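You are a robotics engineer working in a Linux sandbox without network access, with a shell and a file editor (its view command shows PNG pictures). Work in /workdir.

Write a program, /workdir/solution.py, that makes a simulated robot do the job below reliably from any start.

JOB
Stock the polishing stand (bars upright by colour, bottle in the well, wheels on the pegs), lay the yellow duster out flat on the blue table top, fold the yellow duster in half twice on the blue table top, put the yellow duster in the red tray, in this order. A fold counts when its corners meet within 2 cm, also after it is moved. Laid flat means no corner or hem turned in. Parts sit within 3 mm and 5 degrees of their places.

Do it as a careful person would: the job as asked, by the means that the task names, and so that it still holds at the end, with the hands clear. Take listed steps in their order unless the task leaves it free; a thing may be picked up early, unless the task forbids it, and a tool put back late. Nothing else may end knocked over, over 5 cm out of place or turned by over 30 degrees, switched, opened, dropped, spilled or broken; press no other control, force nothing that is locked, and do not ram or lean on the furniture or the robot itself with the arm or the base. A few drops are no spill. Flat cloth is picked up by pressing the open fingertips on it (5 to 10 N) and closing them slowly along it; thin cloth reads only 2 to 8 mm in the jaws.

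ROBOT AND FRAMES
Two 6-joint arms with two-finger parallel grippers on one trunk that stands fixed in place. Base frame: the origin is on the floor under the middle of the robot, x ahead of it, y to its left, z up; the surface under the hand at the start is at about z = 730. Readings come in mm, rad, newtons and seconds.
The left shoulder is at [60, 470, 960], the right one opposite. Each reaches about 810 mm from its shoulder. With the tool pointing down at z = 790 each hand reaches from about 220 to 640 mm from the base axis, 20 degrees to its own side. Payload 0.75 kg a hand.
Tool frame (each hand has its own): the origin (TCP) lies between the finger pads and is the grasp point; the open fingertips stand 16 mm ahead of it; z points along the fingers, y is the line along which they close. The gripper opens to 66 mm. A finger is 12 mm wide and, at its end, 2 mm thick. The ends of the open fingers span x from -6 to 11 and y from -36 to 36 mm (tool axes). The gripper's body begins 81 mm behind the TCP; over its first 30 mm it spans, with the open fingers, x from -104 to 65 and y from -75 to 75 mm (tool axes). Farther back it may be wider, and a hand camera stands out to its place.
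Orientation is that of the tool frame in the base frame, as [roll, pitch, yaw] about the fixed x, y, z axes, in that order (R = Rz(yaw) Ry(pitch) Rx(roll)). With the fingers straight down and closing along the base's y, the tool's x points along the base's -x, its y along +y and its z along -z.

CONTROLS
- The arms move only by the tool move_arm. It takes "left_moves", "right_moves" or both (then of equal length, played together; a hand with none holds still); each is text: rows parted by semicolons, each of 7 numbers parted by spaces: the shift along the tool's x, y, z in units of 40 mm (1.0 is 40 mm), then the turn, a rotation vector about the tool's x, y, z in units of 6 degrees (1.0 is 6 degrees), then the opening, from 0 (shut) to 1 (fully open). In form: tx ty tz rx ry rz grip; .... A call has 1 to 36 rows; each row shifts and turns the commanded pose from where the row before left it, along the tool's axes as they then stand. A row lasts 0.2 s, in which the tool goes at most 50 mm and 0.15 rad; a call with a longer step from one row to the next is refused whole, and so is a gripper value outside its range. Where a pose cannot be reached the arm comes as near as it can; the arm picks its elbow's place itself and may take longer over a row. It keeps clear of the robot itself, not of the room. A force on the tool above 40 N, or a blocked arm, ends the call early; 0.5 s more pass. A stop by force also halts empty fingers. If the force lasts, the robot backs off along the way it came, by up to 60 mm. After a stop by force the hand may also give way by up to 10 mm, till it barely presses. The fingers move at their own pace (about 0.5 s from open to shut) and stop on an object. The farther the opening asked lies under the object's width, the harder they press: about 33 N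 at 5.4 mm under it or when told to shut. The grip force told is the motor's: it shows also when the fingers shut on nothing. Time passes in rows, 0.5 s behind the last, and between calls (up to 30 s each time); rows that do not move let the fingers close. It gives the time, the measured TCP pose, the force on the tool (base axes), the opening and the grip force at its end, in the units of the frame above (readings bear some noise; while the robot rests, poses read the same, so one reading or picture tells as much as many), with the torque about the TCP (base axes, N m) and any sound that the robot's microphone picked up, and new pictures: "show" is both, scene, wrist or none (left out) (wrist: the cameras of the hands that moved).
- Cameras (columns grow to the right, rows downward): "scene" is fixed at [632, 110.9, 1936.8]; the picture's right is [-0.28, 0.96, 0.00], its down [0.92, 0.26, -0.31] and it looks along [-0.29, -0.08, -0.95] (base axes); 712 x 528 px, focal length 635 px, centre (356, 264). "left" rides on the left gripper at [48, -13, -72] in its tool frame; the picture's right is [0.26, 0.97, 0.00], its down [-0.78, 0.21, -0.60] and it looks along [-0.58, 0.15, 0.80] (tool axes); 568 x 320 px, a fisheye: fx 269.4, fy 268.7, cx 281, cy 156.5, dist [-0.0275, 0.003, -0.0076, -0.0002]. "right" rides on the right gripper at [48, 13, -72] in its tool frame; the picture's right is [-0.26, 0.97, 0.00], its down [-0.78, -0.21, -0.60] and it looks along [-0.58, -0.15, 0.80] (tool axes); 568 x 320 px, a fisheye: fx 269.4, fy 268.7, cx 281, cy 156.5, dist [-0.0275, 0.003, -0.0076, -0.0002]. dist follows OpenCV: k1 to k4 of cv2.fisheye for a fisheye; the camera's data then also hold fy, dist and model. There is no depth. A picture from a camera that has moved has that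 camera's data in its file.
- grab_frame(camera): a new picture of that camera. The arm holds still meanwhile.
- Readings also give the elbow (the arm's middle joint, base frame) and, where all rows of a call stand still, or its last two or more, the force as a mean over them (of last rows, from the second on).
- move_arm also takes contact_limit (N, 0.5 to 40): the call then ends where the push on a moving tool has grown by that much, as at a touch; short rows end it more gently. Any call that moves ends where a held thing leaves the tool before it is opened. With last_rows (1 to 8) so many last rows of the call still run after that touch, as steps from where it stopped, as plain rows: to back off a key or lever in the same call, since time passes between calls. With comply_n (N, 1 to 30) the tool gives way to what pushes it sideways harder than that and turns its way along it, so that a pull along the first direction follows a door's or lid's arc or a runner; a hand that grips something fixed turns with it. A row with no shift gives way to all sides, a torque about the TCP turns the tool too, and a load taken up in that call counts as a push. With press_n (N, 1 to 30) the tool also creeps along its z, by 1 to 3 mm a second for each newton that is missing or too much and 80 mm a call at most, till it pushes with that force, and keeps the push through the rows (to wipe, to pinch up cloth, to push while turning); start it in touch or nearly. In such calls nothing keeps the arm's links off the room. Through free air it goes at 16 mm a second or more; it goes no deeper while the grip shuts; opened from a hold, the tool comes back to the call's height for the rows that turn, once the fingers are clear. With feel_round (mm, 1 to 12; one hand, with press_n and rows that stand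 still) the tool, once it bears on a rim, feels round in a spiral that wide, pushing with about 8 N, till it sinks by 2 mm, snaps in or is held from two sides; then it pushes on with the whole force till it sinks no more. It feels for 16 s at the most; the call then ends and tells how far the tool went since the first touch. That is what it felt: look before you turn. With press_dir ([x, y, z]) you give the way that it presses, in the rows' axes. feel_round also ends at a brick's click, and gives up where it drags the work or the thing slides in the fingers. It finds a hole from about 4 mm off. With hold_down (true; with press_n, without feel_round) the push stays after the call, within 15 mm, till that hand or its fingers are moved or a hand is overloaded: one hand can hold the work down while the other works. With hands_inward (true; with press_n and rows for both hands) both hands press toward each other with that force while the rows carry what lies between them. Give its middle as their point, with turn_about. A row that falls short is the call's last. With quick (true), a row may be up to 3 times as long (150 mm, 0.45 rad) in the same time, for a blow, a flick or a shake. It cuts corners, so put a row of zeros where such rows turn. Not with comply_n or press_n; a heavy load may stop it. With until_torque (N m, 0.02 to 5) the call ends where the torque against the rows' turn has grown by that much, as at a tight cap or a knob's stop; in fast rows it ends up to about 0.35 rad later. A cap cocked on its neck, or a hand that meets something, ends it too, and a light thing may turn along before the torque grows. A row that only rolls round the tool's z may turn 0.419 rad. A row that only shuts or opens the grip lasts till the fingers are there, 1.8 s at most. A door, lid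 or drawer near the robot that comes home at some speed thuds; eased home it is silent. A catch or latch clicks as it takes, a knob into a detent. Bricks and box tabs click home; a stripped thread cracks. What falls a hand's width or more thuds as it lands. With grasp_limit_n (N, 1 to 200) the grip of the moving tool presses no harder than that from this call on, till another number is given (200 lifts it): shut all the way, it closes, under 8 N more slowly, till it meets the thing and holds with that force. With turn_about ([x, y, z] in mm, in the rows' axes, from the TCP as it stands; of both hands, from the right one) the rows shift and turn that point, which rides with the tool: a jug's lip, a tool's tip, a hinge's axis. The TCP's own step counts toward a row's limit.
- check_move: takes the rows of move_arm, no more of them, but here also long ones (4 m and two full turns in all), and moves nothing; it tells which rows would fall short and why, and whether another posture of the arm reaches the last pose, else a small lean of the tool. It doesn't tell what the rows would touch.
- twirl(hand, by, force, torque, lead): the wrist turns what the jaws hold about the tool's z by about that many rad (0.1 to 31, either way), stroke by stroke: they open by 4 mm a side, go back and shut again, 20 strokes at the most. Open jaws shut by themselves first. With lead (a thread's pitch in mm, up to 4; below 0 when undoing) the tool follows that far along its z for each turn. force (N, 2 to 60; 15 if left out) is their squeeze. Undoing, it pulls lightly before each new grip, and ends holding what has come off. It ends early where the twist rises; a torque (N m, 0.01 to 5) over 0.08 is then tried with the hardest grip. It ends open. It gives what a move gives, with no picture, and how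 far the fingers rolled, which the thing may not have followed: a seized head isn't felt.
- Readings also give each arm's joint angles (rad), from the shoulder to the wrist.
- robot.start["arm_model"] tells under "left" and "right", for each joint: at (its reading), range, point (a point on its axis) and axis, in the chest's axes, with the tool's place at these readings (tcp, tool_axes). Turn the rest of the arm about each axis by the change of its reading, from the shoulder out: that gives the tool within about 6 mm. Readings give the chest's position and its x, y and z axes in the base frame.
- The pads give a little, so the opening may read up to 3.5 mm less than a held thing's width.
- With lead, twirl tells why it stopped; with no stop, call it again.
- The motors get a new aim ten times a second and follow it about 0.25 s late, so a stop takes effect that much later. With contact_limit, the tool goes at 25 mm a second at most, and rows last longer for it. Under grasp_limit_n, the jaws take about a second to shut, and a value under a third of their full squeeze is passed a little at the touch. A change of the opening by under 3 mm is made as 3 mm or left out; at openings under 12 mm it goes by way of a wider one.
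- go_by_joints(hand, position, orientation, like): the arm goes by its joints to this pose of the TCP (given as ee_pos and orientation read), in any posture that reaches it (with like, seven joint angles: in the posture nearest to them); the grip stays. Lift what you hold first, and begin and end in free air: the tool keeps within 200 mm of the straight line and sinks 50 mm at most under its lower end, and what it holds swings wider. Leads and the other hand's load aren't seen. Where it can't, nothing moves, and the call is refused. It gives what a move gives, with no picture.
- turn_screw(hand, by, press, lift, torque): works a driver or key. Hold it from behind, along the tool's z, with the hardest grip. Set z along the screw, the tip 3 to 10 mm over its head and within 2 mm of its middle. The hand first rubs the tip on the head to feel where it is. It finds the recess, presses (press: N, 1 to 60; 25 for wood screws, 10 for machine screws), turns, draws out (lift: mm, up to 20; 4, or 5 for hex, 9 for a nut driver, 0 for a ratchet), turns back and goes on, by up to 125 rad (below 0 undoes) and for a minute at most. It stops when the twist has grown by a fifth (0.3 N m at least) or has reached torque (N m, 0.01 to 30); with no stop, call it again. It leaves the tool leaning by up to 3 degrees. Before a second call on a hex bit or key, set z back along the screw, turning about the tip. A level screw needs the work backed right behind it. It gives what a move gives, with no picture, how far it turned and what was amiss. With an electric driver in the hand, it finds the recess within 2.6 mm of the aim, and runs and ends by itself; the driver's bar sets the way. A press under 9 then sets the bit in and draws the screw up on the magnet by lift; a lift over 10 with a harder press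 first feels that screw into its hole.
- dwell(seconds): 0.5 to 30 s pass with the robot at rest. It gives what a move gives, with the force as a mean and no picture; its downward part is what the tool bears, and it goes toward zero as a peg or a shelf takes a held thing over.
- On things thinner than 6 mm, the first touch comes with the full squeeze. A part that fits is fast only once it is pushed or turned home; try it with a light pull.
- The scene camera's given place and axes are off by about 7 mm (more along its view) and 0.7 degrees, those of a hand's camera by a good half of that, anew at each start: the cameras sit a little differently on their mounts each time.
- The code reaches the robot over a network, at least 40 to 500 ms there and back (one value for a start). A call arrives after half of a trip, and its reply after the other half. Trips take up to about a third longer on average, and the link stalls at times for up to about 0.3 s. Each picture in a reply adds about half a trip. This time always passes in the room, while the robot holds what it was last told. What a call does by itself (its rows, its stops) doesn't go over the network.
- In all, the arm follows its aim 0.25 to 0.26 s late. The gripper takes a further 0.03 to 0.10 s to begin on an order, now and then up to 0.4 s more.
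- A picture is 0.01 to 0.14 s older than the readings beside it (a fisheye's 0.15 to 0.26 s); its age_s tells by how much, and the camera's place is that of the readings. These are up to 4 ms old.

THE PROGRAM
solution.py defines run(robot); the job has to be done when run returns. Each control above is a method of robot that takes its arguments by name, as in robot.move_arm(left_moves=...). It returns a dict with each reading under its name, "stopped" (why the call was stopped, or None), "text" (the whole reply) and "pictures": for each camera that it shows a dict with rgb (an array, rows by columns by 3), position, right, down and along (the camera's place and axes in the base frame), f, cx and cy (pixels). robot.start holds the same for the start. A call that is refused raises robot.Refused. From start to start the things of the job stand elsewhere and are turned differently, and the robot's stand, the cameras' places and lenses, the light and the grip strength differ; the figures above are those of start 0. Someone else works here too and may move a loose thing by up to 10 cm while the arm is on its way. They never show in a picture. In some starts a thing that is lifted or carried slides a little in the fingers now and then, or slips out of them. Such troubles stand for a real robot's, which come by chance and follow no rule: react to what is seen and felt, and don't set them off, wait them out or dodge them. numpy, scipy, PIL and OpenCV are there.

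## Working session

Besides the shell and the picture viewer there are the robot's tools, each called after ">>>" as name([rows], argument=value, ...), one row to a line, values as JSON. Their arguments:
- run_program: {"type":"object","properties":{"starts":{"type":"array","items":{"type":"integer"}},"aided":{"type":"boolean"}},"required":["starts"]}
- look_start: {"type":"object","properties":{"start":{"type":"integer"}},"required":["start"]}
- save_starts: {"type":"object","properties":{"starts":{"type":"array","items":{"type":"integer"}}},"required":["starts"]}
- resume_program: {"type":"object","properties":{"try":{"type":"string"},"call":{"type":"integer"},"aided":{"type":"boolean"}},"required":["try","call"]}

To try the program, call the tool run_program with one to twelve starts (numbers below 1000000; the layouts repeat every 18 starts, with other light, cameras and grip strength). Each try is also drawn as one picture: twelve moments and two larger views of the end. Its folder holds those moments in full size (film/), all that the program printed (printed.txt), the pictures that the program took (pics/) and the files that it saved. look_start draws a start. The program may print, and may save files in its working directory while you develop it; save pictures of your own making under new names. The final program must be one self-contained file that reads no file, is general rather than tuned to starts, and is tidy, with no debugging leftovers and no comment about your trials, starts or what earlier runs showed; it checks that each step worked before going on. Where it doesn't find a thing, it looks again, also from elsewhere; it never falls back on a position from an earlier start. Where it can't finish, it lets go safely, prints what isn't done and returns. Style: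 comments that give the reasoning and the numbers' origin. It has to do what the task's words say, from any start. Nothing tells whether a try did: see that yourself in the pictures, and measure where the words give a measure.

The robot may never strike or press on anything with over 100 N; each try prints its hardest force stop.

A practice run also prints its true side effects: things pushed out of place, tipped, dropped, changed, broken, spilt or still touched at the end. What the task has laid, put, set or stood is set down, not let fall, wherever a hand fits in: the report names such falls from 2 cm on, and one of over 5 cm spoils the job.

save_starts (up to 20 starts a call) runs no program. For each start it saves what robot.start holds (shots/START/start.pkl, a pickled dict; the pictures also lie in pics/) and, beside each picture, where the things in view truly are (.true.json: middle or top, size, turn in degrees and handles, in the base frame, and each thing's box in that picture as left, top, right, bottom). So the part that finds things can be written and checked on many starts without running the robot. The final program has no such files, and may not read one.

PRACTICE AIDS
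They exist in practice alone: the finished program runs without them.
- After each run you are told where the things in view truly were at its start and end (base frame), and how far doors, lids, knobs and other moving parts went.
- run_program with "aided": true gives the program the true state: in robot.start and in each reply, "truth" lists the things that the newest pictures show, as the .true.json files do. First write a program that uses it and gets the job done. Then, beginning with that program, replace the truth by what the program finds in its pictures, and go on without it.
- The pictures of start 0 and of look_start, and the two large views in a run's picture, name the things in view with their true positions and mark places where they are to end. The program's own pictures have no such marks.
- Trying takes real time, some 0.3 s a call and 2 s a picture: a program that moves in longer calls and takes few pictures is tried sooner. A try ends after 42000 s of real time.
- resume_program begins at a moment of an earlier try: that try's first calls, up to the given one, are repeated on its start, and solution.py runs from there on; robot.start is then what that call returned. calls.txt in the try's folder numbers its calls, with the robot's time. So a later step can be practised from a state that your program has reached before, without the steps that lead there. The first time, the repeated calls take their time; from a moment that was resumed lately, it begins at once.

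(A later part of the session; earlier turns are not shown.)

```bash
cd /workdir; dev/fq.sh 109 | grep -E '^##|F1|F2' | sed -E 's/^.*= F/F/' | cut -c1-150 | head -70; ls dev/*.py | tr '\n' ' '
```

```text
## 48
F1 [[79,149,1],[80,144,22],[81,-150,9],[46,-115,1]] top 22 GAP [(22,5),(50,49)] [149 299] s8 .993 -6 True
F2 [[83,75,1],[84,69,18],[62,67,8],[1,-18,10]] top 32 GAP [105 105] [151 149] s12 .984 -11 True
F1 [[78,-148,9],[52,-127,1],[71,151,1],[80,134,10]] top 18 GAP [(35,34),(22,20)] [149 297] s11 .987 -9 True
F2 [[77,65,20],[46,27,25],[74,80,1],[82,62,9]] top 34 GAP [65 60] [150 154] s15 .963 -13 True
## 49
F1 [[76,-148,3],[73,148,6],[65,151,5],[68,-146,2]] top 16 GAP [(9,9),(9,9)] [148 297] s5 .998 -7 True
F2 [[66,61,12],[75,79,6],[66,82,5],[62,45,10]] top 25 GAP [38 38] [149 160] s10 .994 -8 False
F1 [[65,149,5],[70,133,6],[75,-147,1],[65,-143,1]] top 18 GAP [(17,17),(11,11)] [146 295] s7 .991 -7 True
F2 [[66,77,4],[71,60,5],[65,74,22],[64,44,30]] top 30 GAP [42 32] [147 148] s15 .984 -5 True
## 50
F1 [[69,-144,8],[66,150,2],[53,151,11],[59,-141,7]] top 16 GAP [(15,12),(11,11)] [149 294] s5 .989 -10 True
F2 [[66,59,20],[66,80,2],[53,82,11],[49,42,19]] top 39 GAP [45 42] [148 156] s15 .981 -11 True
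## 51
F1 [[68,-151,4],[56,-147,4],[60,141,1],[61,143,2]] top 21 GAP [(13,13),(2,2)] [147 294] s7 .994 -7 True
F2 [[71,35,23],[61,17,14],[56,84,1],[57,85,2]] top 48 GAP [70 69] [149 155] s16 .975 -10 True
F1 [[60,145,1],[66,145,14],[69,-147,16],[53,-149,11]] top 16 GAP [(14,6),(17,16)] [149 295] s6 .991 -7 True
F2 [[61,74,1],[68,73,15],[70,48,16],[54,39,18]] top 38 GAP [40 37] [149 150] s12 .990 -15 True
## 52
F1 [[68,145,7],[63,-143,7],[59,-145,6],[38,135,1]] top 16 GAP [(4,4),(32,31)] [148 295] s6 .994 -8 True
F2 [[78,67,8],[58,56,16],[47,46,18],[46,60,1]] top 27 GAP [39 38] [158 150] s18 .981 -8 False
F1 [[66,149,8],[59,145,6],[58,-152,1],[64,-134,7]] top 24 GAP [(8,8),(20,19)] [147 299] s8 .991 -9 True
F2 [[66,82,7],[59,77,5],[50,43,26],[57,41,17]] top 26 GAP [46 43] [149 163] s11 .993 -12 False
## 53
384 FLAT 390 LOST F1 ['fold_across']
F1 [[140,-146,10],[-144,-142,1],[-146,144,13],[133,145,11]] top 13 GAP [] [287 289] s8 .996 2 False
F1 [[50,-157,10],[58,-136,13],[59,155,1],[68,132,22]] top 22 GAP [(22,21),(32,25)] [144 304] s15 .975 -7 False
639 FLAT 645 LOST F1 ['fold_across']
F1 [[-152,146,8],[-140,-142,7],[135,-143,14],[135,140,4]] top 14 GAP [] [278 291] s7 .997 2 False
F1 [[61,151,1],[67,-141,2],[67,-145,18],[69,142,6]] top 18 GAP [(16,4),(13,12)] [147 295] s8 .996 -6 True
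F2 [[60,79,1],[58,57,24],[59,78,16],[70,70,3]] top 42 GAP [32 22] [150 147] s8 .994 -4 True
## 54
F1 [[72,-148,1],[71,149,1],[74,150,1],[74,-146,1]] top 14 GAP [(3,3),(4,4)] [150 298] s3 .996 -7 True
F2 [[60,49,19],[72,78,1],[75,79,1],[65,54,20]] top 23 GAP [39 34] [149 159] s7 .997 -6 False
F1 [[67,-148,1],[68,144,1],[71,149,13],[70,-143,15]] top 16 GAP [(14,6),(15,6)] [148 298] s9 .992 -7 True
F2 [[58,57,24],[68,71,1],[76,76,4],[66,69,7]] top 25 GAP [33 26] [148 150] s5 .999 -10 True
## 55
F1 [[44,-138,1],[62,148,4],[72,137,12],[49,-157,3]] top 19 GAP [(17,15),(19,19)] [147 302] s11 .970 -5 True
286 LOST F2 ['fold_along','straddle']
F2 [[44,-139,1],[61,147,4],[71,136,12],[49,-157,3]] top 19 GAP [(17,15),(19,19)] [147 301] s12 .970 -5 False
299 LOST F2 ['fold_along','straddle']
F2 [[44,-139,1],[61,147,4],[71,136,12],[49,-157,3]] top 19 GAP [(17,15),(19,19)] [147 301] s12 .970 -5 False
312 LOST F2 ['fold_along','straddle']
F2 [[44,-139,1],[61,147,4],[71,136,12],[49,-157,3]] top 19 GAP [(17,15),(19,19)] [147 301] s12 .970 -5 False
325 LOST F2 ['fold_along','straddle']
F2 [[44,-139,1],[61,147,4],[71,136,12],[49,-157,3]] top 19 GAP [(17,15),(19,19)] [147 301] s12 .970 -5 False
F1 [[63,142,18],[60,-141,7],[49,-153,1],[60,141,10]] top 20 GAP [(17,16),(9,3)] [147 297] s18 .986 -9 False
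F1 [[59,145,4],[56,-137,4],[59,-147,29],[66,135,20]] top 29 GAP [(27,10),(20,13)] [145 298] s11 .995 -8 True
F2 [[58,80,4],[27,-2,43],[61,-2,35],[66,70,20]] top 43 GAP [95 87] [146 163] s12 .988 -14 False
F1 [[63,-156,1],[54,-139,1],[41,149,9],[49,123,1]] top 16 GAP [(19,19),(29,27)] [154 303] s19 .980 -8 False
## 56
F1 [[64,151,8],[71,144,17],[75,-147,12],[69,-144,6]] top 17 GAP [(13,10),(9,7)] [147 297] s5 .994 -8 True
F2 [[68,76,6],[72,69,19],[57,65,33],[55,5,24]] top 33 GAP [74 71] [152 148] s9 .989 -7 True
F1 [[74,-139,19],[63,139,26],[60,151,3],[65,-145,1]] top 26 GAP [(26,12),(21,11)] [148 294] s13 .990 -10 True
F2 [[59,55,13],[67,72,26],[64,84,3],[55,34,17]] top 31 GAP [53 51] [153 163] s13 .976 -12 False
## 57
F1 [[67,-148,6],[73,-143,7],[75,146,6],[69,145,4]] top 15 GAP [(9,9),(6,6)] [149 295] s6 .993 -7 True
F2 [[59,57,18],[61,60,19],[76,75,5],[71,74,3]] top 22 GAP [28 25] [151 154] s5 1.000 -6 True
## 61
F1 [[91,-10,1],[76,-121,3],[41,89,36],[124,122,1]] top 50 GAP [116 112] [142 295] s12 .990 -7 True
F2 [[91,-84,1],[76,-195,3],[41,14,36],[123,47,1]] top 50 GAP [116 112] [143 148] s12 .989 -7 True
F1 [[100,-10,1],[90,-121,3],[47,87,36],[128,123,1]] top 50 GAP [116 112] [137 296] s10 .996 -9 True
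F2 [[98,-88,1],[85,-199,3],[47,10,36],[129,44,1]] top 50 GAP [116 112] [137 162] s19 1.001 -8 False
## 62
F1 [[70,-148,7],[62,-145,6],[68,150,6],[74,146,8]] top 19 GAP [(8,8),(7,6)] [148 294] s6 .996 -5 True
F2 [[65,62,5],[63,44,7],[71,81,6],[76,77,8]] top 26 GAP [38 38] [150 161] s8 .997 -6 False
dev/ba0.py dev/cam0.py dev/chain.py dev/debug.py dev/dry.py dev/emod.py dev/exp.py dev/fing.py dev/folds.py dev/folds_old.py dev/hm.py dev/kin0.py dev/lg.py dev/lib.py dev/loss.py dev/main_c1.py dev/main_c2.py dev/main_cal.py dev/main_d1.py dev/main_d2.py dev/main_d3.py dev/main_d4.py dev/main_e1.py dev/main_e2.py dev/main_e3.py dev/main_e4.py dev/main_f1.py dev/main_fr.py dev/main_g.py dev/main_g1.py dev/main_g2.py dev/main_g3.py dev/main_g4.py dev/main_h.py dev/main_h1.py dev/main_h2.py dev/main_h3.py dev/main_k1.py dev/main_k2.py dev/main_k3.py dev/main_k4.py dev/main_k5.py dev/main_p1.py dev/main_p2.py dev/main_p3.py dev/main_s1.py dev/main_w1.py dev/off.py dev/pin.py dev/raw.py dev/rect.py dev/rect2.py dev/replay.py dev/seq.py dev/sfit.py dev/sv.py dev/t1.py dev/t10.py dev/t11.py dev/t12.py dev/t13.py dev/t14.py dev/t15.py dev/t16.py dev/t17.py dev/t18.py dev/t19.py dev/t2.py dev/t20.py dev/t21.py dev/t22.py dev/t23.py dev/t24.py dev/t25.py dev/t26.py dev/t27.py dev/t28.py dev/t29.py dev/t3.py dev/t30.py dev/t31.py dev/t32.py dev/t33.py dev/t34.py dev/t35.py dev/t36.py dev/t4.py dev/t40.py dev/t41.py dev/t42.py dev/t43.py dev/t44.py dev/t45.py dev/t46.py dev/t47.py dev/t48.py dev/t5.py dev/t50.py dev/t51.py dev/t52.py dev/t6.py dev/t60.py dev/t61.py dev/t62.py dev/t63.py dev/t64.py dev/t7.py dev/t8.py dev/t9.py dev/traymove.py dev/tri.py dev/tstat.py dev/tv.py 
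```

```bash
cd /workdir; cat > dev/t70.py <<'E'
import sys,re,pickle,glob,numpy as np
np.set_printoptions(suppress=True,precision=0,linewidth=200)
def corners(d,n):
    t=pickle.load(open('%s/v%03d.pkl'%(d,n),'rb'))['truth']
    t=[x for x in t if x['name']=='yellow duster'][0]
    return np.array(t['own_corners'])-(0,0,730)
for d in sorted(glob.glob('runs/%s_start*'%sys.argv[1])):
    prev=None
    for l in open(d+'/out.txt'):
        m=re.match(r'\[(\d+) .*?\] = (\w+) .*?(\[[\d. ]+\]) short',l)
        if not m: continue
        n=int(m.group(1))
        try: c=corners(d,n)
        except Exception as e: continue
        if m.group(2)=='fold_along' and prev is not None:
            o=np.argsort(prev[:,1]); R=o[:2]; L=o[2:]
            way=prev[L,:2].mean(0)-prev[R,:2].mean(0); way/=np.linalg.norm(way); M=np.array([[way[1],-way[0],0],[way[0],way[1],0],[0,0,1]])
            org=prev[L].mean(0)*(1,1,0)
            if np.linalg.norm(c[0]-c[2])<60: print(d[-2:],n,'bottom moved',((c[L]-prev[L])@M.T).round().tolist(),'top at',((c[R]-org)@M.T).round().tolist(),m.group(3))
        prev=c
E
python3 dev/t70.py 109 | sed 's/\.0//g'; python3 - <<'E'
import pickle
t=pickle.load(open('/workdir/runs/109_start54/v252.pkl','rb'))['truth']
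print([x for x in t if x['name']=='yellow duster'])
E
sed -n 1,200p sim/cloth.py 2>/dev/null | head -150; ls sim
```

```text
48 382 bottom moved [[4, 21, -4], [3, 22, 0]] top at [[-18, 17, 8], [-81, -67, 10]] [151. 149.]
48 805 bottom moved [[-0, 26, -1], [2, 28, 0]] top at [[0, 21, 20], [-33, -16, 25]] [150. 154.]
49 286 bottom moved [[3, 8, 0], [3, 9, 0]] top at [[-2, -10, 12], [-6, -27, 10]] [149. 160.]
49 620 bottom moved [[-1, -4, -1], [-2, -4, -1]] top at [[-5, 1, 22], [-5, -28, 30]] [147. 148.]
50 436 bottom moved [[-0, 2, 0], [-0, 3, 0]] top at [[5, -20, 20], [-12, -36, 19]] [148. 156.]
51 338 bottom moved [[-4, 46, 0], [-4, 45, 0]] top at [[7, -5, 23], [-5, -23, 14]] [149. 155.]
51 482 bottom moved [[4, 7, 1], [4, 8, 0]] top at [[-11, -26, 18], [7, -19, 16]] [149. 150.]
52 422 bottom moved [[10, 1, 0], [12, -1, 1]] top at [[-4, -17, 18], [6, -8, 16]] [158. 150.]
52 589 bottom moved [[2, -1, -1], [3, 0, -1]] top at [[-12, -36, 26], [-5, -39, 17]] [149. 163.]
53 705 bottom moved [[0, 0, -3], [-2, -1, 0]] top at [[-7, 2, 16], [-8, -19, 24]] [150. 147.]
54 276 bottom moved [[2, 7, 0], [2, 7, 0]] top at [[-11, -23, 19], [-6, -17, 20]] [149. 159.]
54 629 bottom moved [[4, -11, 0], [8, -11, -9]] top at [[-9, -27, 24], [-0, -15, 7]] [148. 150.]
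56 545 bottom moved [[-1, -1, 2], [2, -2, -2]] top at [[-12, -9, 33], [-15, -68, 24]] [152. 148.]
56 727 bottom moved [[6, 10, 0], [6, 10, 0]] top at [[-8, -33, 17], [-2, -12, 13]] [153. 163.]
57 412 bottom moved [[0, 6, -1], [1, 5, -1]] top at [[-14, -12, 18], [-11, -9, 19]] [151. 154.]
62 340 bottom moved [[3, 8, 0], [3, 8, 0]] top at [[-6, -9, 5], [-8, -27, 7]] [150. 161.]
[{'name': 'yellow duster', 'centre': [352.0, 89.0, 732.0], 'corners': [[261.0, -50.0, 744.0], [403.0, -65.0, 731.0], [438.0, 229.0, 731.0], [295.0, 245.0, 742.0]], 'top_z': 744.0, 'own_corners': [[400.0, -67.0, 731.0], [435.0, 228.0, 731.0], [438.0, 229.0, 731.0], [403.0, -65.0, 731.0]], 'lies_open': 0.51}]
MUJOCO_LOG.TXT
a.txt
an.py
b.txt
cl.py
cl_mj.py
e0.py
e1.py
e2.py
e3.py
e4.py
err1.txt
err2.txt
j1.log
j1.py
j2.log
j2.py
j3.log
j3.py
j4.log
j4.py
j5.log
j5.py
j5a.log
j6.log
j6.py
j7.log
j7.py
rig.py
st
sweep.py
```

```bash
cd /workdir/sim; cat cl.py rig.py j7.py sweep.py e4.py; ls st | head -20
```

```text
"""my own rough model of the duster (numpy, guessed parameters) and two floating hands; mm, vertex mass 1"""
import os; os.environ['OMP_NUM_THREADS']=os.environ['OPENBLAS_NUM_THREADS']='1'
import sys; sys.path.insert(0,'/workdir/dev')
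import numpy as np, time, cv2, scipy.sparse as sp
from scipy.spatial.transform import Rotation
N=13; NV=N*N; G=9810.
def cr(u,v): return u[:,[1,2,0]]*v[:,[2,0,1]]-u[:,[2,0,1]]*v[:,[1,2,0]]
def dot(u,v): return np.einsum('ij,ij->i',u,v)
FV=np.array([(x,side*out,16-up) for side in (1,-1) for up in (0,60) for x in (-1.4-0.19*up,8.2+0.15*up) for out in (0,2+0.45*up)]); FS=np.repeat([1,-1],8)
FQ=[(0,1,3,2),(0,2,6,4),(1,3,7,5),(0,1,5,4),(2,3,7,6)]
FT=np.array([t for a,b,c,d in FQ for t in ((a,b,c),(a,c,d))]); FE=np.array([(0,1),(1,3),(3,2),(2,0),(0,4),(1,5),(2,6),(3,7)])
DEF=dict(dt=0.0008,mut=0.4,muc=0.5,muf=1.0,c=22.,yld=45.,tray=(400,425),ks=0.25,kd=0.25,kc=1.,air=0.5,b=0.,thick=2.5)
class Sim:
    def __init__(s,**k):
        P=s.P={**DEF,**k}; h=292/(N-1); g=(np.arange(N)-6)*h; s.x0=np.array([(x,y,0) for x in g for y in g])/1000
        s.tri=np.array([t for i in range(N-1) for j in range(N-1) for a in [i*N+j] for t in ((a,a+N,a+N+1),(a,a+N+1,a+1))]); E={}
        for t in s.tri:
            for i in range(3): E[t[i],t[(i+1)%3]]=t[(i+2)%3]
        s.H=np.array([(a,b,c,E[b,a]) for (a,b),c in E.items() if a<b and (b,a) in E]); s.E=np.array(sorted({tuple(sorted(e)) for e in E})); ne=len(s.E)
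        s.D=sp.csr_matrix((np.tile([-1.,1],ne),s.E.ravel(),np.arange(ne+1)*2),(ne,NV)); s.DT=s.D.T.tocsr(); s.L0=np.linalg.norm(s.D@s.x0,axis=1)*1000; s.L=s.L0.copy()
        s.ke=np.where(s.L0>h*1.1,P['kd'],P['ks'])
        L=np.linalg.norm(s.x0[s.H[:,0]]-s.x0[s.H[:,1]],axis=1)*1000; s.k=P['c']**3*G/h**2*L*L/(h*h)*2*P['dt']**2; s.rest=np.zeros(len(L)); s.th=np.zeros(len(L)); s.idx=(s.H.T[:,:,None]*3+np.arange(3)).ravel()
        tx,ty=P['tray']; rim=np.array([(tx+a*102.5,ty+b*102.5,z) for z in (-5,24) for a,b in ((1,1),(-1,1),(-1,-1),(1,-1))]); o=NV+32
        s.x=np.vstack([s.x0*1000,np.zeros((32,3)),rim]); s.v=np.zeros_like(s.x)      # v: mm per step
        s.AT=np.vstack([s.tri,*[FT+NV+8*i for i in range(4)],[(o+a,o+b,o+c) for i in range(4) for j in [(i+1)%4] for a,b,c in ((i,j,j+4),(i,j+4,i+4))]])
        s.AE=np.vstack([s.E,*[FE+NV+8*i for i in range(4)],[(o+4+i,o+4+(i+1)%4) for i in range(4)]]); V=np.arange(len(s.x))
        s.okVT=~(V[:,None,None]==s.AT).any(2)&((V[:,None]<NV)|(s.AT[:,0]<NV))
        s.okEE=~(s.E[:,None,:,None]==s.AE[None,:,None,:]).any((2,3))&(np.arange(ne)[:,None]<np.arange(len(s.AE)))
        s.aim={}; s.ext={}; s.kick=0; s.pins={}; s.ids=np.zeros(0,int); s.n=s.T=np.zeros((0,3)); s.xb=None; s.count=0; s.TT=np.zeros((NV,2)); s.fb=0
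        for n,y in (('left',1),('right',-1)): s.put(n,np.array([0,1000.*y,500]),np.eye(3),66)
    def X(s): return s.x[:NV].copy()
    def setX(s,X): s.x[:NV]=X; s.v[:]=0; s.xb=None; s.L=np.linalg.norm(s.D@X,axis=1)
    def bend(s):
        a,b,c,d=(s.x[s.H[:,i]] for i in range(4)); e=b-a; ca=c-a; da=d-a; n1=cr(e,ca); n2=cr(da,e); l2=dot(e,e); l=np.sqrt(l2)
        th=np.arctan2(dot(cr(n2,n1),e)/l,dot(n1,n2)); dth=(th-s.th+np.pi)%(2*np.pi)-np.pi; s.th=th=s.th+dth
        y=np.radians(s.P['yld']); s.rest=np.clip(s.rest,np.minimum(th,3.1)-y,np.maximum(th,-3.1)+y)
        T=-s.k*(th-s.rest+s.P['b']*th+dth*1.5+6*(th-th.clip(-3.04,3.04)))
        g1=n1*(T*l/np.maximum(dot(n1,n1),5e4))[:,None]; g2=n2*(T*l/np.maximum(dot(n2,n2),5e4))[:,None]; gb=-(dot(ca,e)/l2)[:,None]*g1-(dot(da,e)/l2)[:,None]*g2
        s.fb=np.bincount(s.idx,np.concatenate([-g1-g2-gb,gb,g1,g2]).ravel(),3*NV).reshape(-1,3)-s.v[:NV]*s.P['air']*s.P['dt']; s.fb[:,2]-=G*s.P['dt']**2*(1-s.kick)
    def broad(s):
        x=s.x.astype(np.float32); s.xb=s.x.copy(); m=7; T=x[s.AT]; lo,hi=T.min(1)-m,T.max(1)+m; ok=s.okVT.copy()
        for k in range(3): ok&=(x[:,None,k]>lo[:,k])&(x[:,None,k]<hi[:,k])
        s.vt=np.nonzero(ok); T=x[s.AE]; lo,hi=T.min(1)-m/2,T.max(1)+m/2; ok=s.okEE.copy(); ne=len(s.E)
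        for k in range(3): ok&=(hi[:ne,None,k]>lo[:,k])&(lo[:ne,None,k]<hi[:,k])
        i,j=np.nonzero(ok); a=x[s.E[i,0]]; u=x[s.E[i,1]]-a; c=x[s.AE[j,0]]; w=x[s.AE[j,1]]-c; r=a-c; A,B,C,D,E=dot(u,u),dot(u,w),dot(w,w),dot(u,r),dot(w,r)
        p=((B*E-C*D)/(A*C-B*B+1)).clip(0,1); q=((B*p+E)/C).clip(0,1); p=((B*q-D)/A).clip(0,1); d=r+p[:,None]*u-q[:,None]*w; k=dot(d,d)<m*m; s.ee=i[k],j[k]
    def narrow(s):
        x=s.x
        if s.xb is None or np.abs(x-s.xb).max()>3.5: s.broad()
        i,j=s.vt; t=s.AT[j]; a=x[t[:,0]]; u=x[t[:,1]]-a; w=x[t[:,2]]-a; r=x[i]-a; A,B,C,D,E=dot(u,u),dot(u,w),dot(w,w),dot(u,r),dot(w,r); det=A*C-B*B+1e-6
        p=(C*D-B*E)/det; q=(A*E-B*D)/det; k=np.flatnonzero((p>-.02)&(q>-.02)&(p+q<1.02)); p,q=p[k],q[k]
        I1=np.c_[i[k],t[k]]; W1=np.c_[np.ones(len(k)),p+q-1,-p,-q]; n1=cr(u[k],w[k]); id1=i[k]*1000+j[k]
        i,j=s.ee; a=x[s.E[i,0]]; u=x[s.E[i,1]]-a; c=x[s.AE[j,0]]; w=x[s.AE[j,1]]-c; r=a-c; A,B,C,D,E=dot(u,u),dot(u,w),dot(w,w),dot(u,r),dot(w,r); det=A*C-B*B+1e-6
        p=(B*E-C*D)/det; q=(A*E-B*D)/det; k=np.flatnonzero((p>0)&(p<1)&(q>0)&(q<1)&(det>0.06*A*C)); p,q=p[k],q[k]
        I=np.vstack([I1,np.c_[s.E[i[k]],s.AE[j[k]]]]); W=np.vstack([W1,np.c_[1-p,p,q-1,-q]]); n=np.vstack([n1,cr(u[k],w[k])]); ids=np.r_[id1,1000000+i[k]*1000+j[k]]
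        n/=np.sqrt(dot(n,n))[:,None]+1e-9; gap=dot(n,np.einsum('ij,ijk->ik',W,x[I])); sign=np.sign(gap); T=np.zeros_like(n)
        if len(s.ids):
            at=np.searchsorted(s.ids,ids).clip(0,len(s.ids)-1); old=s.ids[at]==ids; sign[old]=np.sign(dot(s.n[at[old]],n[old])); T[old]=s.T[at[old]]
        gap*=sign; k=(gap<5)&(gap>-2.5); I,W=I[k],W[k]; s.n=(n*sign[:,None])[k]; s.ids=ids[k]; s.T=T[k]; rigid=(I>=NV).any(1)
        s.W=sp.csr_matrix((W.ravel(),I.ravel(),np.arange(len(I)+1)*4),(len(I),len(x))); s.WT=s.W.T
        s.thick=np.where(rigid,1.0,s.P['thick']); s.mu=np.where((I>=NV+32).any(1),s.P['mut'],np.where(rigid,s.P['muf'],s.P['muc']))
        aW=np.abs(W)*(I<NV); load=np.bincount(I.ravel(),(aW*aW.sum(1)[:,None]).ravel(),len(x)); s.kk=np.minimum(0.2,0.9/(load[I].max(1,initial=0)+1e-6))[:,None]
    def step(s):
        P=s.P; x,v=s.x,s.v; s.count+=1
        if s.xb is None or s.count>=s.next: s.narrow(); s.next=s.count+int(np.clip(1.2/(np.abs(v).max()+1e-6),3,24))
        if s.count%3==0: s.bend()
        e=s.D@x[:NV]; L=np.sqrt(dot(e,e)); dl=L-s.L0; f=s.fb-s.DT@(e*((s.ke*np.maximum(dl,dl*P['kc'])+0.08*(L-s.L))/L)[:,None]); s.L=L
        if len(s.ids):
            u=s.W@v; un=dot(u,s.n); pen=s.thick-dot(s.W@x,s.n); Nf=np.maximum(0,pen-0.5*un)*(pen>0); ut=u-un[:,None]*s.n; T=s.T+ut
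            T*=np.minimum(1,s.mu*Nf/(np.sqrt(dot(T,T))+1e-12))[:,None]; f+=(s.WT@(s.kk*(Nf[:,None]*s.n-1.5*T+0.5*s.T)))[:NV]; s.T=T
        pen=1.25-x[:NV,2]; Nf=np.maximum(0,pen-0.7*v[:NV,2])*(pen>0); T=s.TT+v[:NV,:2]; T*=np.minimum(1,P['mut']*Nf/(np.hypot(T[:,0],T[:,1])+1e-12))[:,None]; f[:,2]+=0.25*Nf; f[:,:2]-=0.15*(1.7*T-0.7*s.TT); s.TT=T
        v[:NV]+=f
        for n,(vs,W,Wi,A) in s.pins.items():
            h=s.sl(n); v[vs]+=(Wi@(0.25*(A@x[h]-W@x[vs])+0.6*(A@v[h]-W@v[vs]))).clip(-1.5,1.5)
        x+=v
    def sl(s,n): o=NV+16*(n=='right'); return slice(o,o+16)
    def fix(s,n,items):
        if not items: s.pins.pop(n,None); return
        vs=np.unique([s.tri[t] for t,*_ in items]); W=np.zeros((len(items),len(vs))); A=np.zeros((len(items),16))
        for i,(t,b,loc,side) in enumerate(items):
            W[i,np.searchsorted(vs,s.tri[t])]=b
            for k,sd in enumerate((1,-1)): A[i,8*k:8*k+8]=np.r_[loc,1]@np.linalg.pinv(np.c_[FV[8*k:8*k+8],np.ones(8)])*(0.5 if side==0 else side==sd)
        s.pins[n]=vs,W,W.T@np.linalg.inv(W@W.T+0.05*np.eye(len(W))),A
    def cast(s,o,u):
        """(distance, triangle, weights) of the layers on a line"""
        T=s.X()[s.tri]; A=np.stack([T[:,1]-T[:,0],T[:,2]-T[:,0],np.tile(-u,(len(T),1))],2); ok=np.abs(np.linalg.det(A))>1; A[~ok]=np.eye(3)
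        r=np.linalg.solve(A,(o-T[:,0])[...,None])[...,0]; hit=ok&(r[:,0]>=0)&(r[:,1]>=0)&(r[:,:2].sum(1)<1)
        return sorted([(r[t,2],t,(1-r[t,0]-r[t,1],r[t,0],r[t,1])) for t in np.flatnonzero(hit)],key=lambda h:h[0])
    def under(s,n,p,R,w):
        out=[]
        for side in (1,-1):
            for x in (-1.4,8.2):
                o=p+R@(x,side*(w/2+1),16); o[2]=0; out.append((side,o,s.cast(o,np.array([0,0,1.]))))
        return out
    def clamp(s,n):
        p,R,w=s.hand(n); items=[]; layers=0; s.ext.pop(n,0)
        for x,z in ((-1.4,14),(8.2,14),(3.4,6),(3.4,-2)):
            hits=[h for h in s.cast(p+R@(x,0,z),R[:,1]) if abs(h[0])<w/2+3]; layers=max(layers,len(hits))
            items+=[(t,b,(x,(i-(len(hits)-1)/2)*2.4,z),0) for i,(_,t,b) in enumerate(hits)]
        s.fix(n,items); return layers
    def hand(s,n): a=s.aim[n]; return a[0]*1000,a[1],a[2]*1000
    def verts(s,p,R,w,n=None): return (FV+np.outer(FS*w/2,(0,1,0))+np.outer(2.5*(FS==s.ext.get(n,0)),(0,0,1)))@R.T+p
    def put(s,n,p,R,w): s.aim[n]=[p/1000,R.copy(),w/1000]; s.x[s.sl(n)]=s.verts(p,R,w); s.v[s.sl(n)]=0; s.xb=None
    def row(s,goals,T=0.2):
        m=max(1,round(T/0.04)); k=int(T/m/s.P['dt']); was={n:s.verts(*s.hand(n),n) for n in s.aim}
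        for n,(p,R,w) in goals.items(): s.aim[n]=[p/1000,R.copy(),w/1000]
        for j in range(m):
            for n in s.aim: s.v[s.sl(n)]=(was[n]+(j+1)/m*(s.verts(*s.hand(n),n)-was[n])-s.x[s.sl(n)])/k*(0.27 if s.lag and n in s.pins else 1)
            s.next=0
            for i in range(k): s.step()
        s.v[NV:]=0
    lag=False
    def save(s): return dict(x=s.X(),rest=s.rest.copy(),th=s.th.copy())
    def load(s,S): s.setX(S['x']); s.rest=S['rest'].copy(); s.th=S['th'].copy(); s.pins={}; s.ids=np.zeros(0,int)
    def corners(s): return s.X()[[0,N*(N-1),N*N-1,N-1]]
"""the program's own motions on the model"""
from cl import *
from dry import *
import lib,dry
Z=np.array([0,0,730.])
def cloth_truth(*a): pass
lib.cloth_truth=cloth_truth
def outline(X,tri):
    im=np.zeros((1000,900),np.uint8)
    for t in tri: cv2.fillConvexPoly(im,np.rint((X[t,:2]+(0,300))*8).astype(np.int32),1,shift=3)
    P=gaussian_filter1d(max(cv2.findContours(im,cv2.RETR_EXTERNAL,cv2.CHAIN_APPROX_NONE)[0],key=len)[:,0]-(0,300.),2.0,axis=0,mode='wrap')
    if cross(P,np.roll(P,-1,0)).sum()<0: P=P[::-1]
    c=Cloth.__new__(Cloth); a=np.r_[0,np.cumsum(norm(P-np.roll(P,-1,0)))]
    c.outline=np.array([np.interp(np.arange(0,a[-1],STEP),a[:-1],x) for x in P.T]).T; c.area=cross(P,np.roll(P,-1,0)).sum()/2
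    c.middle=mask_pixels(im).mean(0)-(0,300); c.free=np.ones(len(c.outline),bool); return c
def draw(s,X=None,az=35,el=28,scale=1.5,centre=None,size=(420,300),hands=True):
    X=s.X() if X is None else X; c=(X.min(0)+X.max(0))/2 if centre is None else centre; e=np.array([np.cos(az*DEG)*np.cos(el*DEG),np.sin(az*DEG)*np.cos(el*DEG),np.sin(el*DEG)]); r=unit(np.cross(UP,e)); u=np.cross(e,r)
    pr=lambda P:np.c_[(P-c)@r*scale+size[0]/2,-(P-c)@u*scale+size[1]/2,(P-c)@e]; V=pr(X); im=np.full((size[1],size[0],3),(120,140,170),np.uint8); zb=np.full(im.shape[:2],-1e9); L=unit(np.array([.3,-.4,.85]))
    for t in s.tri:
        A=V[t]; x0,y0=np.floor(A[:,:2].min(0)).astype(int).clip(0); x1,y1=np.minimum(np.ceil(A[:,:2].max(0)).astype(int)+1,size); M=np.c_[A[:,:2],np.ones(3)]
        if x1<=x0 or y1<=y0 or abs(np.linalg.det(M))<1: continue
        yy,xx=np.mgrid[y0:y1,x0:x1]; b=np.dstack([xx,yy,np.ones_like(xx)])@np.linalg.inv(M); z=b@A[:,2]; m=(b.min(2)>=-1e-6)&(z>zb[y0:y1,x0:x1])
        n=unit(np.cross(X[t[1]]-X[t[0]],X[t[2]]-X[t[0]])); col=np.array((250,215,60) if n@e>0 else (250,150,70))*(0.62+0.38*(n@L)*np.sign(n@e))
        zb[y0:y1,x0:x1][m]=z[m]; im[y0:y1,x0:x1][m]=(col*np.where(b.min(2)[m]<0.025,0.8,1)[:,None]).astype(np.uint8)
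    for k,i in enumerate([0,N*(N-1),N*N-1,N-1]): q=tuple(V[i,:2].astype(int).tolist()); cv2.circle(im,q,2,(255,0,255),-1); cv2.putText(im,str(k),(q[0]+3,q[1]),0,.35,(120,0,120),1)
    for n in s.aim if hands else ():
        p,R,w=s.hand(n)
        for side in (1,-1): cv2.polylines(im,[pr(p+np.array([(-9,side*w/2,-24),(-1.4,side*w/2,16),(8.2,side*w/2,16),(14,side*w/2,-24)])@R.T)[:,:2].astype(np.int32)],False,(0,0,0),1)
    return im
class Rig:
    def __init__(r,ck='109_start54/ck236.pkl',**k):
        w=r.w=restore('/workdir/runs/'+ck); s=r.s=Sim(tray=w.tray.p[:2],**k); r.held={}; r.film=[]; r.every=0; r.count=0; r.view={}
        w.play=r.play; w.hold_still=r.still; w.press=r.press; w.fly=r.fly; w.park=r.park; w.duster=lambda h=0: outline(s.X(),s.tri); w.look=lambda *a:None; w.rig=r
    def flat(r,turn=0,yaw=0.,shift=(0,0),seed=0,noise=0.):
        s=r.s; s.setX(s.x0*1000@rot_z(turn*np.pi/2+yaw).T+(*(r.w.bed+shift),1.3)); s.rest=np.random.default_rng(seed).normal(0,noise*DEG,len(s.rest)); s.th[:]=0; r.park(); s.row({},0.3)
    def crease(r,corner,kind,angle):
        """a set that makes a corner stand up"""
        s=r.s; ij=np.array(np.divmod(s.H[:,:2],N)).transpose(1,2,0); d=np.abs(ij-[(0,0),(N-1,0),(N-1,N-1),(0,N-1)][corner]); k=d.sum(2)
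        if corner%2: s.rest[(k==kind).all(1)]=angle*DEG
        else: s.rest[(d.max(2)==kind).all(1)]=0.8*angle*DEG; s.rest[(d[...,0]==d[...,1]).all(1)&(d.max((1,2))<=kind)]=0*angle*DEG
    def snap(r,**k): r.film.append(draw(r.s,**{**r.view,**k}))
    def park(r,*arms):
        for a in arms or r.w.arms: r.s.put(a.name,np.array([0,1000. if a.name=='left' else -1000,500]),DOWN,66); a.width=a.opening=66; r.s.pins.pop(a.name,None); r.held.pop(a.name,None)
    def fly(r,arm,goal,opening=None,**k):
        arm.width=arm.opening=arm.opening if opening is None else opening; r.s.put(arm.name,goal.p-Z,goal.R,arm.width); arm.read_q=arm.solve(goal)-arm.offset
    def press(r,arm,force,way):
        s,n,P=r.s,arm.name,arm.pose; w=s.hand(n)[2]; U=s.under(n,P.p-Z,P.R,w); tipz=[(P.p-Z+P.R@(x,side*(w/2+1),16))[2] for side in (1,-1) for x in (-1.4,8.2)]
        if n in r.held: U=[(side,o,[h for h in hits if h[0]<z+1]) for (side,o,hits),z in zip(U,tipz)]
        gaps=np.array([z-(1+1.5*len(h) if h else 0) for z,(_,_,h) in zip(tipz,U)]); P=P.raised(-gaps.min()); gaps-=gaps.min()
        items=[(t,b,P.R.T@(o+(0,0,1.2+1.9*i)-P.p+Z)-(0,side*w/2,0),side) for k,(side,o,hits) in enumerate(U) if gaps[k//2*2:k//2*2+2].min()<1.6 for i,(_,t,b) in enumerate(hits) if r.all_layers or i==len(hits)-1]
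        for k in (0,2):
            if not U[k][2] and not U[k+1][2]: s.ext[n]=U[k][0]
        s.row({n:(P.p-Z,P.R,s.aim[n][2]*1000)},0.15); s.fix(n,items); s.row({},0.1); arm.read_q=arm.solve(P)-arm.offset; r.held.pop(n,None)
    all_layers=True
    def still(r,openings,rows=1,**o): r.play({a:[a.pose]*rows for a in openings},{a:np.resize(v,rows) for a,v in openings.items()},pressing=True)
    def play(r,paths,openings=None,pressing=False,**o):
        s=r.s; count=max(map(len,paths.values())); s.lag=not pressing and not openings and all(a.name in r.held for a in paths)
        for a in paths:
            if not pressing and a.name not in r.held: s.pins.pop(a.name,None)
        for i in range(count):
            goals={}; shut=[]
            for a,path in paths.items():
                P=path[min(i,len(path)-1)]; ws=np.atleast_1d((openings or {}).get(a,a.opening)); wd=ws[min(i,len(ws)-1)]; n=a.name
                if wd>0 and n in r.held: r.held.pop(n); s.pins.pop(n,None)
                if wd==0 and a.opening>0: shut.append(a)
                a.opening=wd; a.width=wd if n not in r.held else a.width; goals[n]=(P.p-Z,P.R,8. if a in shut else r.held.get(n,wd)); a.read_q=a.solve(P)-a.offset
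            idle=not s.pins and np.abs(s.v).max()<30*s.P['dt'] and all(g[0][2]-25>s.X()[:,2].max() and s.hand(n)[0][2]-25>s.X()[:,2].max() for n,g in goals.items())
            if idle:
                for n,g in goals.items(): s.put(n,*g)
                continue
            s.kick=0
            for a in paths:
                if pressing and i<2 and a.name in s.pins and a.name not in r.held and goals[a.name][2]<s.hand(a.name)[2]:
                    p,R,wd=s.hand(a.name); L=(s.X()-p)@R; s.kick=s.kick+25*((np.abs(L[:,0]-3.4)<26)&(np.abs(L[:,1])<wd/2-10))
            s.row(goals); s.kick=0
            for a in shut:
                k=s.clamp(a.name); a.width=1+1.3*k if k else 0; r.held[a.name]=2.5*k+0.5; s.aim[a.name][2]=r.held[a.name]/1000
            r.count+=1
            if r.every and r.count%r.every==0: r.snap()
        if s.lag: s.row({},0.5); s.lag=False
    def report(r,tag=''):
        r.park(); r.s.row({},0.4); c=r.w.duster(); m,ahead,size=c.frame(); C=r.s.corners(); local=np.c_[(C[:,:2]-m)@np.array([ahead,left_of(ahead)]).T,C[:,2]]
        g=[(round(norm(C[i]-C[j])),round(norm((C[i]-C[j])[:2]))) for i in range(4) for j in range(i) if norm(C[i]-C[j])<120]
        print('=',tag,np.round(local).astype(int).tolist(),'top',round(r.s.X()[:,2].max()),'GAP',g if len(g)<3 else np.max(g,0),np.round(size),'t %.0f'%(time.time()-T0),flush=True); return c
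T0=time.time()
def unhand(w,a,way): slip_off(w,[a],way,0)
def job(r,w,c,P):
    a=dict(lift=pick(78,90),pull=pick(-30,-15,0,15),back=pick(0,15,30),part=pick(.44,.5,.56),pitch=pick(25,45),speed=pick(12,20),hang=118)
    if rng.random()<.35: a.update(lift=55,z1=25,again=pick(60,75))
    P.update(a); P.setdefault('again',0); f2s(w,c,**a)
"""python3 sweep.py name seconds : random trials of job() from name.py on cached strips; appends to name.log"""
from rig import *
import io,contextlib,pickle,json
exec(open('/workdir/dev/folds.py').read()); name=sys.argv[1]; rng=np.random.default_rng(); U=lambda a,b: round(float(rng.uniform(a,b)),1); pick=lambda *v: v[rng.integers(len(v))]
def peek(*a): pass
def strip(k):
    g=np.random.default_rng(k); mu=round(g.uniform(.55,.9),2); P=dict(c=[14,15,16,17,18,20][k//2],yld=round(g.uniform(40,55)),mut=mu,muc=mu,b=.2); r=Rig(**P); r.w.settle=lambda *a:0; f='/workdir/sim/st/%d.pkl'%k; r.park()
    if not os.path.exists(f):
        r.flat(noise=4,turn=k%2,seed=k); f1c(r.w,r.w.duster(),pitch=35,x=295); r.report(); pickle.dump(r.s.save(),open(f,'wb'))
    r.s.load(pickle.load(open(f,'rb'))); return r,{**P,'turn':k%2,'k':k}
def gaps(r):
    C=r.s.corners(); D=C[:,None]-C; return round(norm(D).max(),1),round(norm(D[...,:2]).max(),1)
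def slip_off(w,arms,way,far):
    widths=np.array([13.,22.]); w.play({a:[a.pose.moved(a.pose.R[:,1]*-np.sign(a.pose.R[:2,1]@way)*x/2) for x in widths] for a in arms},{a:widths for a in arms})
    w.play({a:through([a.pose,a.pose.moved(np.r_[far*way,4]),a.pose.moved(np.r_[(far+15)*way,50])],14) for a in arms})
def slip_off(w,arms,way,far): r=w.rig; r.s.P['air']=60; r.park(); r.s.row({},0.2); r.s.P['air']=.5
def hung(r,a): return tips(a)[2]-730-r.s.X()[:,2].min()+rng.normal(0,3)
exec(open(name+'.py').read())
if __name__=='__main__':
  while time.time()-T0<float(sys.argv[2]):
    out=io.StringIO(); P={}
    with contextlib.redirect_stdout(out):
        try: r,P=strip(int(rng.integers(12))); job(r,r.w,r.w.duster(),P); r.report(); P['g3'],P['g2']=gaps(r); P['top']=round(r.s.X()[:,2].max()); P['line']=out.getvalue().strip().split('\n')[-1]
        except Lost: P['g3']=P['g2']=99
    print(json.dumps(P),file=open(name+'.log','a'))
"""python3 e4.py jN "k list" "call" out"""
import sys; A=sys.argv[:]
from sweep import *
import sweep; FILM=[]
for k in eval(A[2]):
    r,P=strip(k); w=r.w; c=w.duster(); print(P); r.view=dict(az=30,el=25,scale=1.5)
    try: exec(A[3]); r.report('end'); r.snap(az=45,el=45,scale=2)
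    except Lost: print('lost'); r.snap()
    FILM+=r.film
show(FILM,int(A[5]) if len(A)>5 else 5,0.75,out='/workdir/v/%s.png'%A[4])
0.pkl
1.pkl
10.pkl
11.pkl
2.pkl
3.pkl
4.pkl
5.pkl
6.pkl
7.pkl
8.pkl
9.pkl
```

```bash
cd /workdir; cp dev/folds.py dev/folds_old2.py; python3 - <<'E'
import re
s=open('dev/folds.py').read()
def fn(name):
    m=list(re.finditer(r'^def %s\(.*?(?=^def |\Z)'%name,s,re.S|re.M)); return m[-1].group(0)
out=''.join(fn(n) for n in ('rel','G','peek','lay_points','f1c','glide','survey'))
open('dev/folds.py','w').write(out); print(out)
E
cat >> dev/folds.py <<'E'
def straddle(w, arm, edge, inward, span=60., out=7., thickness=2.4):
    level = w.pinch_pose(arm, edge + (span / 2 - out) * inward, left_of(inward), span=span)
    if level is None: raise Lost
    pin = at(edge + (span - out) * inward, thickness)
    pose = w.pinning(pin, level.R, -inward, span, thickness)
    w.touch(arm, pose, span, PRESS)
    pin, widths = pin + arm.pose.p - pose.p, closing(span, 5)
    w.stroke(arm, [w.pinning(pin, level.R, -inward, max(width, 6), thickness) for width in widths], widths, PRESS)
    note("held", arm.width)
    w.check_hold(arm)
def f2u(w, cloth, span=60., out=7., aside=0., dx=6., H=112., ya=0., over=8., top=45., land=35., low=18., speed=13, comb=30., spy=False):
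    arm, (middle, ahead, size) = w.left, cloth.frame()
    way = left_of(ahead); centre, length = cloth.chord(middle + aside * ahead, way, 20)
    straddle(w, arm, centre - length / 2 * way, way, span, out)
    if spy: peek(w, 'held')
    R = (centre - tips(arm)[:2]) @ way; h = angle_of(ahead) / DEG; note('R', R)
    def go(*rows):
        path = gliding(arm, [(at(centre + y * way + dx * (y + R) / (2 * R) * ahead, z), h, 0, p) for y, z, p in rows], speed)
        if min(arm.room(p) for p in path) < 0: note('ROOM', min(arm.room(p) for p in path))
        w.bear({arm: path})
    go((-0.86 * R, 32, 0.15 * top), (-0.45 * R, 0.82 * H, 0.6 * top), (ya, H, top))
    if spy: peek(w, 'apex')
    E = R + over
    go((0.4 * E, 0.9 * (H + E) / 2, top), (0.72 * E, 0.7 * E, top), (0.93 * E, 38, (top + land) / 2), (E, low, land))
    if spy: peek(w, 'down')
    here = arm.pose; up = upper_finger(here)
    w.play({arm: [here.moved(up * k / 2) for k in (13, 22)]}, {arm: [13, 22]})
    here = arm.pose
    w.go(arm, here.moved(np.r_[comb * way, 2]), here.moved(np.r_[(comb + 20) * way, 25]), speed=10)
    w.go(arm, hovering(arm.pose, FLIGHT), speed=15)
E
cat dev/exp.py | head -40; cat dev/resume.txt; cat b.sh
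```

```text
def rel(w, tag):
    w.release(); cloth = w.duster(); report(w, tag, cloth); return cloth
def G(**k): globals().update(k)
def peek(w, tag):
    if hasattr(w, 'rig'):
        w.rig.snap(); print('  ', tag, w.rig.s.corners().astype(int).tolist()); return
    w.look(); cloth_truth(w, tag)
def lay_points(end, way, hang, low=9):
    lay = [(hang + 48, hang + 2), (hang, 0.86 * hang), (0.72 * hang, 0.72 * hang), (0.45 * hang, 0.56 * hang), (0.2 * hang, 0.32 * hang), (3, 22), (0, low)]
    return [at(end + step * way, height) for step, height in lay]
def f1c(w, cloth, pitch=0, speed=14, sweep=60, drop=0.86, x=330, quick=False, pre=0, high=25, low=9):
    middle, ahead, _ = cloth.frame(); corners = cloth.quad()
    right, left = (corners[np.argsort(side * corners @ left_of(ahead))[:2]].mean(0) for side in (1, -1))
    across = unit(left - right); centre, width = cloth.chord((left + right) / 2, across, 24)
    pair = w.best_pair(*(w.pinch_options(arm, centre + side * (width / 2 - 8) * across, across, (0,), SPINE_SPAN) for arm, side in zip(w.arms, (1, -1))))
    apart = w.pinch_both(*pair[1:], SPINE_SPAN, together=True) + 4 + np.clip(0.7 * (SIDE - width), 0, 6)
    hang, y = 131., centre[1]
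    def hands(rows): return {arm: [tips_at(at((r[0], y + side * apart / 2), r[1]), -side * np.pi / 2, 10 * DEG, side * r[2] * DEG) for r in rows] for arm, side in zip(w.arms, (1, -1))}
    far = x + hang + sweep
    w.bear(hands(paced([(centre[0], 0, 0), (centre[0], hang + high, pitch), (far - pre, hang + high, pitch)], 15)[1:]))
    lay = [(far - pre, hang + high), (far, hang + high), (x + hang, drop * hang), (x + 0.72 * hang, 0.84 * drop * hang), (x + 0.45 * hang, 0.65 * drop * hang), (x + 0.2 * hang, 0.32 * hang), (x + 3, 22), (x, low)]
    w.bear(hands(paced([(*p, pitch) for p in lay], speed)[1:]))
    w.let_go(*w.arms)
def glide(w, arm, stations, speed=14, hold=True):
    """stations: x, y, height, heading, lean, pitch (degrees; pitch > 0 puts the body to the ridge's left)"""
    h, p, l = Rotation.from_matrix(arm.pose.R @ DOWN).as_euler('ZXY') / DEG
    rows = paced([(*(tips(arm) - (0, 0, TABLE_Z)), h, -l, -p), *stations], speed)[1:]
    path = [tips_at(at(r, r[2]), r[3] * DEG, r[4] * DEG, -r[5] * DEG) for r in rows]
    room = min(arm.room(p) for p in path); cols = w.obstacles(); gap = min(cols.clearance(p(hand_points(max(8, arm.width)))) for p in path)
    if room < 0.02 or gap < 5: note('path', room, gap)
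    w.bear({arm: path}) if hold else w.play({arm: path})
def survey(w, cloth, tag='', high=110):
    middle, ahead, size = cloth.frame(); a = w.left; ns = []
    for k, (x, y) in enumerate(((45, 15), (45, -20), (45, -55))):
        pose = tips_at(at(middle + x * ahead + y * left_of(ahead), high), angle_of(ahead), -0 * DEG)
        w.fly(a, pose, opening=66) if not k else w.go(a, pose)
        ns.append(w.look(a).number)
    note('SURVEY', tag, ns)

def lay(w, arms, y, apart, x0, x1, L, headings=None, speed=18, z1=8):
    """hands hang at x0, sweep, end at x1"""
    d = np.sign(x1 - x0); run = abs(x1 - x0); sweep = run - L + 25
    st = [(8, L + 12), (sweep, L - 35), (sweep + 0.62 * (run - sweep), 0.5 * L), (run - 18, 25), (run, z1)]
    w.carry({arm: [at((x0 + d * s, y + side * apart / 2), h) for s, h in st] for arm, side in arms}, speed=speed, headings=headings)
def iron(w, outs, span=36):
    for arm, out in outs.items():
        w.press(arm, 3, tips(arm)[2] - TABLE_Z - 3)
        here = arm.pose; widths = np.array([13., 20, 27, 34, 40])
        w.play({arm: [here.moved(np.r_[out * k / 2, 0]) for k in widths]}, {arm: widths}, pressing=True, press_n=3, press_dir=list(arm.aim_R.T @ -UP))
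        w.go(arm, hovering(arm.pose, FLIGHT), speed=15)
def near_pair(c):
    k = min(range(4), key=lambda k: c[k, 0] + c[k - 1, 0]); a, b = c[k, :2], c[k - 1, :2]
    a, b = (a, b) if a[1] > b[1] else (b, a); u = unit(a - b); n = np.array([u[1], -u[0]])
    return (a, unit(n - u)), (b, unit(n + u))
def gaps(c):
    return {(i, j): round(norm((c[i] - c[j])[:2])) for i in range(4) for j in range(i) if norm(c[i] - c[j]) < 90}
def quad(cloth):
    """near-right, near-left, far-left, far-right"""
    r = cloth.rectangle(); pts = [k.point for k in cloth.corners()]
    out = []
    for p in r:
        q = min(pts, key=lambda q: norm(q - p)) if pts else p
        out.append(q if norm(q - p) < 15 else p)
    m = r.mean(0)
    return np.array(sorted(out, key=lambda p: np.arctan2(*(p - m)[::-1]) % (2 * np.pi)))[[2, 1, 0, 3]]
def peek(w, arm, spot, yaw, lean=0., lowest=90):
    pose = w.viewpoint(arm, at(spot, 0), yaw * DEG, lean * DEG, lowest)
    if pose: w.fly(arm, pose, opening=66); return w.look(arm)
def scan(w, arm, a, b, count, yaw=0., lean=-20., height=150.):
    views = []
    for k, p in enumerate(np.linspace(a, b, count)):
        pose = Pose(at(p, height), hand_turn(yaw * DEG, lean * DEG))
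        if arm.room(pose) < 0.02: note('no room', p); continue
        w.fly(arm, pose, opening=66) if not views else w.go(arm, pose)
        views.append(w.look(arm))
    w.park(arm); return views
def queued():
    lines = open('/workdir/dev/queue.txt').read().strip().split('\n')
    open('/workdir/dev/queue.txt', 'w').write('\n'.join(lines[1:]) + '\n'); note('JOB', lines[0]); return lines[0]
079_start0/ck300.pkl
079_start0/ck280.pkl
093_start0/ck300.pkl
101_start36/ck252.pkl
101_start36/ck236.pkl
101_start41/ck239.pkl
101_start41/ck223.pkl
101_start43/ck401.pkl
101_start47/ck262.pkl
101_start47/ck246.pkl
101_start37/ck255.pkl
101_start37/ck271.pkl
101_start40/ck220.pkl
101_start36/ck278.pkl
109_start54/ck236.pkl
109_start54/ck252.pkl
109_start49/ck246.pkl
109_start49/ck262.pkl
#!/bin/sh
cat dev/exp.py dev/folds.py dev/$1.py > /tmp/main.py && python3 build.py /tmp/main.py
```

```bash
cd /workdir; python3 - <<'E'
s=open('dev/exp.py').read(); open('dev/exp_old.py','w').write(s); open('dev/exp.py','w').write(s[s.index('def queued'):])
E
printf '109_start54/ck236.pkl\n109_start54/ck252.pkl\n109_start49/ck246.pkl\n109_start49/ck262.pkl\n' > dev/resume.txt
for s in 58:254 64:271 65:262 69:274 66:291 60:310; do echo "124_start${s%:*}/ck${s#*:}.pkl" >> dev/resume.txt; done; while read l; do ls runs/$l; done < dev/resume.txt | wc -l
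dev/fq.sh 124 | grep -A1 -E '^## (58|60|64|65|66|69)' | cut -c1-170
cat > dev/queue.txt <<'E'
f2u(w,c,H=115,spy=True); c=rel(w,'f2u')
E
./b.sh main_k5; cd sim; timeout 500 python3 e4.py j7 "[4,5,10]" "r.view=dict(az=10,el=12,scale=1.3); f2u(w,c,H=112,spy=True)" a 5
```

```text
10
## 58
238 FLAT 254 = F1 [[69,147,6],[70,-146,1],[59,-148,1],[59,148,1]] top 16 GAP [(11,11),(11,10)] [147 296] s4 .997 -7 True
--
## 60
294 FLAT 310 = F1 [[58,-147,1],[55,143,14],[54,150,4],[53,-140,1]] top 17 GAP [(12,7),(9,9)] [149 295] s9 .993 -8 True
--
## 64
255 FLAT 271 = F1 [[69,-147,1],[65,150,1],[69,152,2],[68,-142,3]] top 14 GAP [(5,4),(5,5)] [150 296] s3 .995 -8 True
--
## 65
246 FLAT 262 = F1 [[71,-141,7],[69,148,9],[63,152,1],[66,-140,4]] top 15 GAP [(11,8),(5,4)] [148 294] s5 .999 -6 True
--
## 66
275 FLAT 291 = F1 [[73,-149,1],[75,146,6],[63,142,13],[66,-149,1]] top 15 GAP [(15,13),(7,7)] [143 296] s5 .995 -9 True
--
## 69
258 FLAT 274 = F1 [[57,-148,7],[63,-148,9],[70,147,1],[59,143,1]] top 16 GAP [(6,6),(12,12)] [147 296] s5 .997 -6 True
{'c': 16, 'yld': 48, 'mut': 0.88, 'muc': 0.88, 'b': 0.2, 'turn': 0, 'k': 4}
   held 3.60
   R 96.49
= end [[69, 86, 10], [64, 91, 1], [71, 8, 4], [73, 2, 1]] top 31 GAP [89 89] [145. 192.] t 8
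{'c': 16, 'yld': 52, 'mut': 0.83, 'muc': 0.83, 'b': 0.2, 'turn': 1, 'k': 5}
lost
{'c': 20, 'yld': 43, 'mut': 0.88, 'muc': 0.88, 'b': 0.2, 'turn': 0, 'k': 10}
   held 3.60
   R 96.49
= end [[74, 76, 4], [74, 78, 1], [57, 57, 4], [58, 53, 1]] top 33 GAP [30 30] [147. 156.] t 15
```

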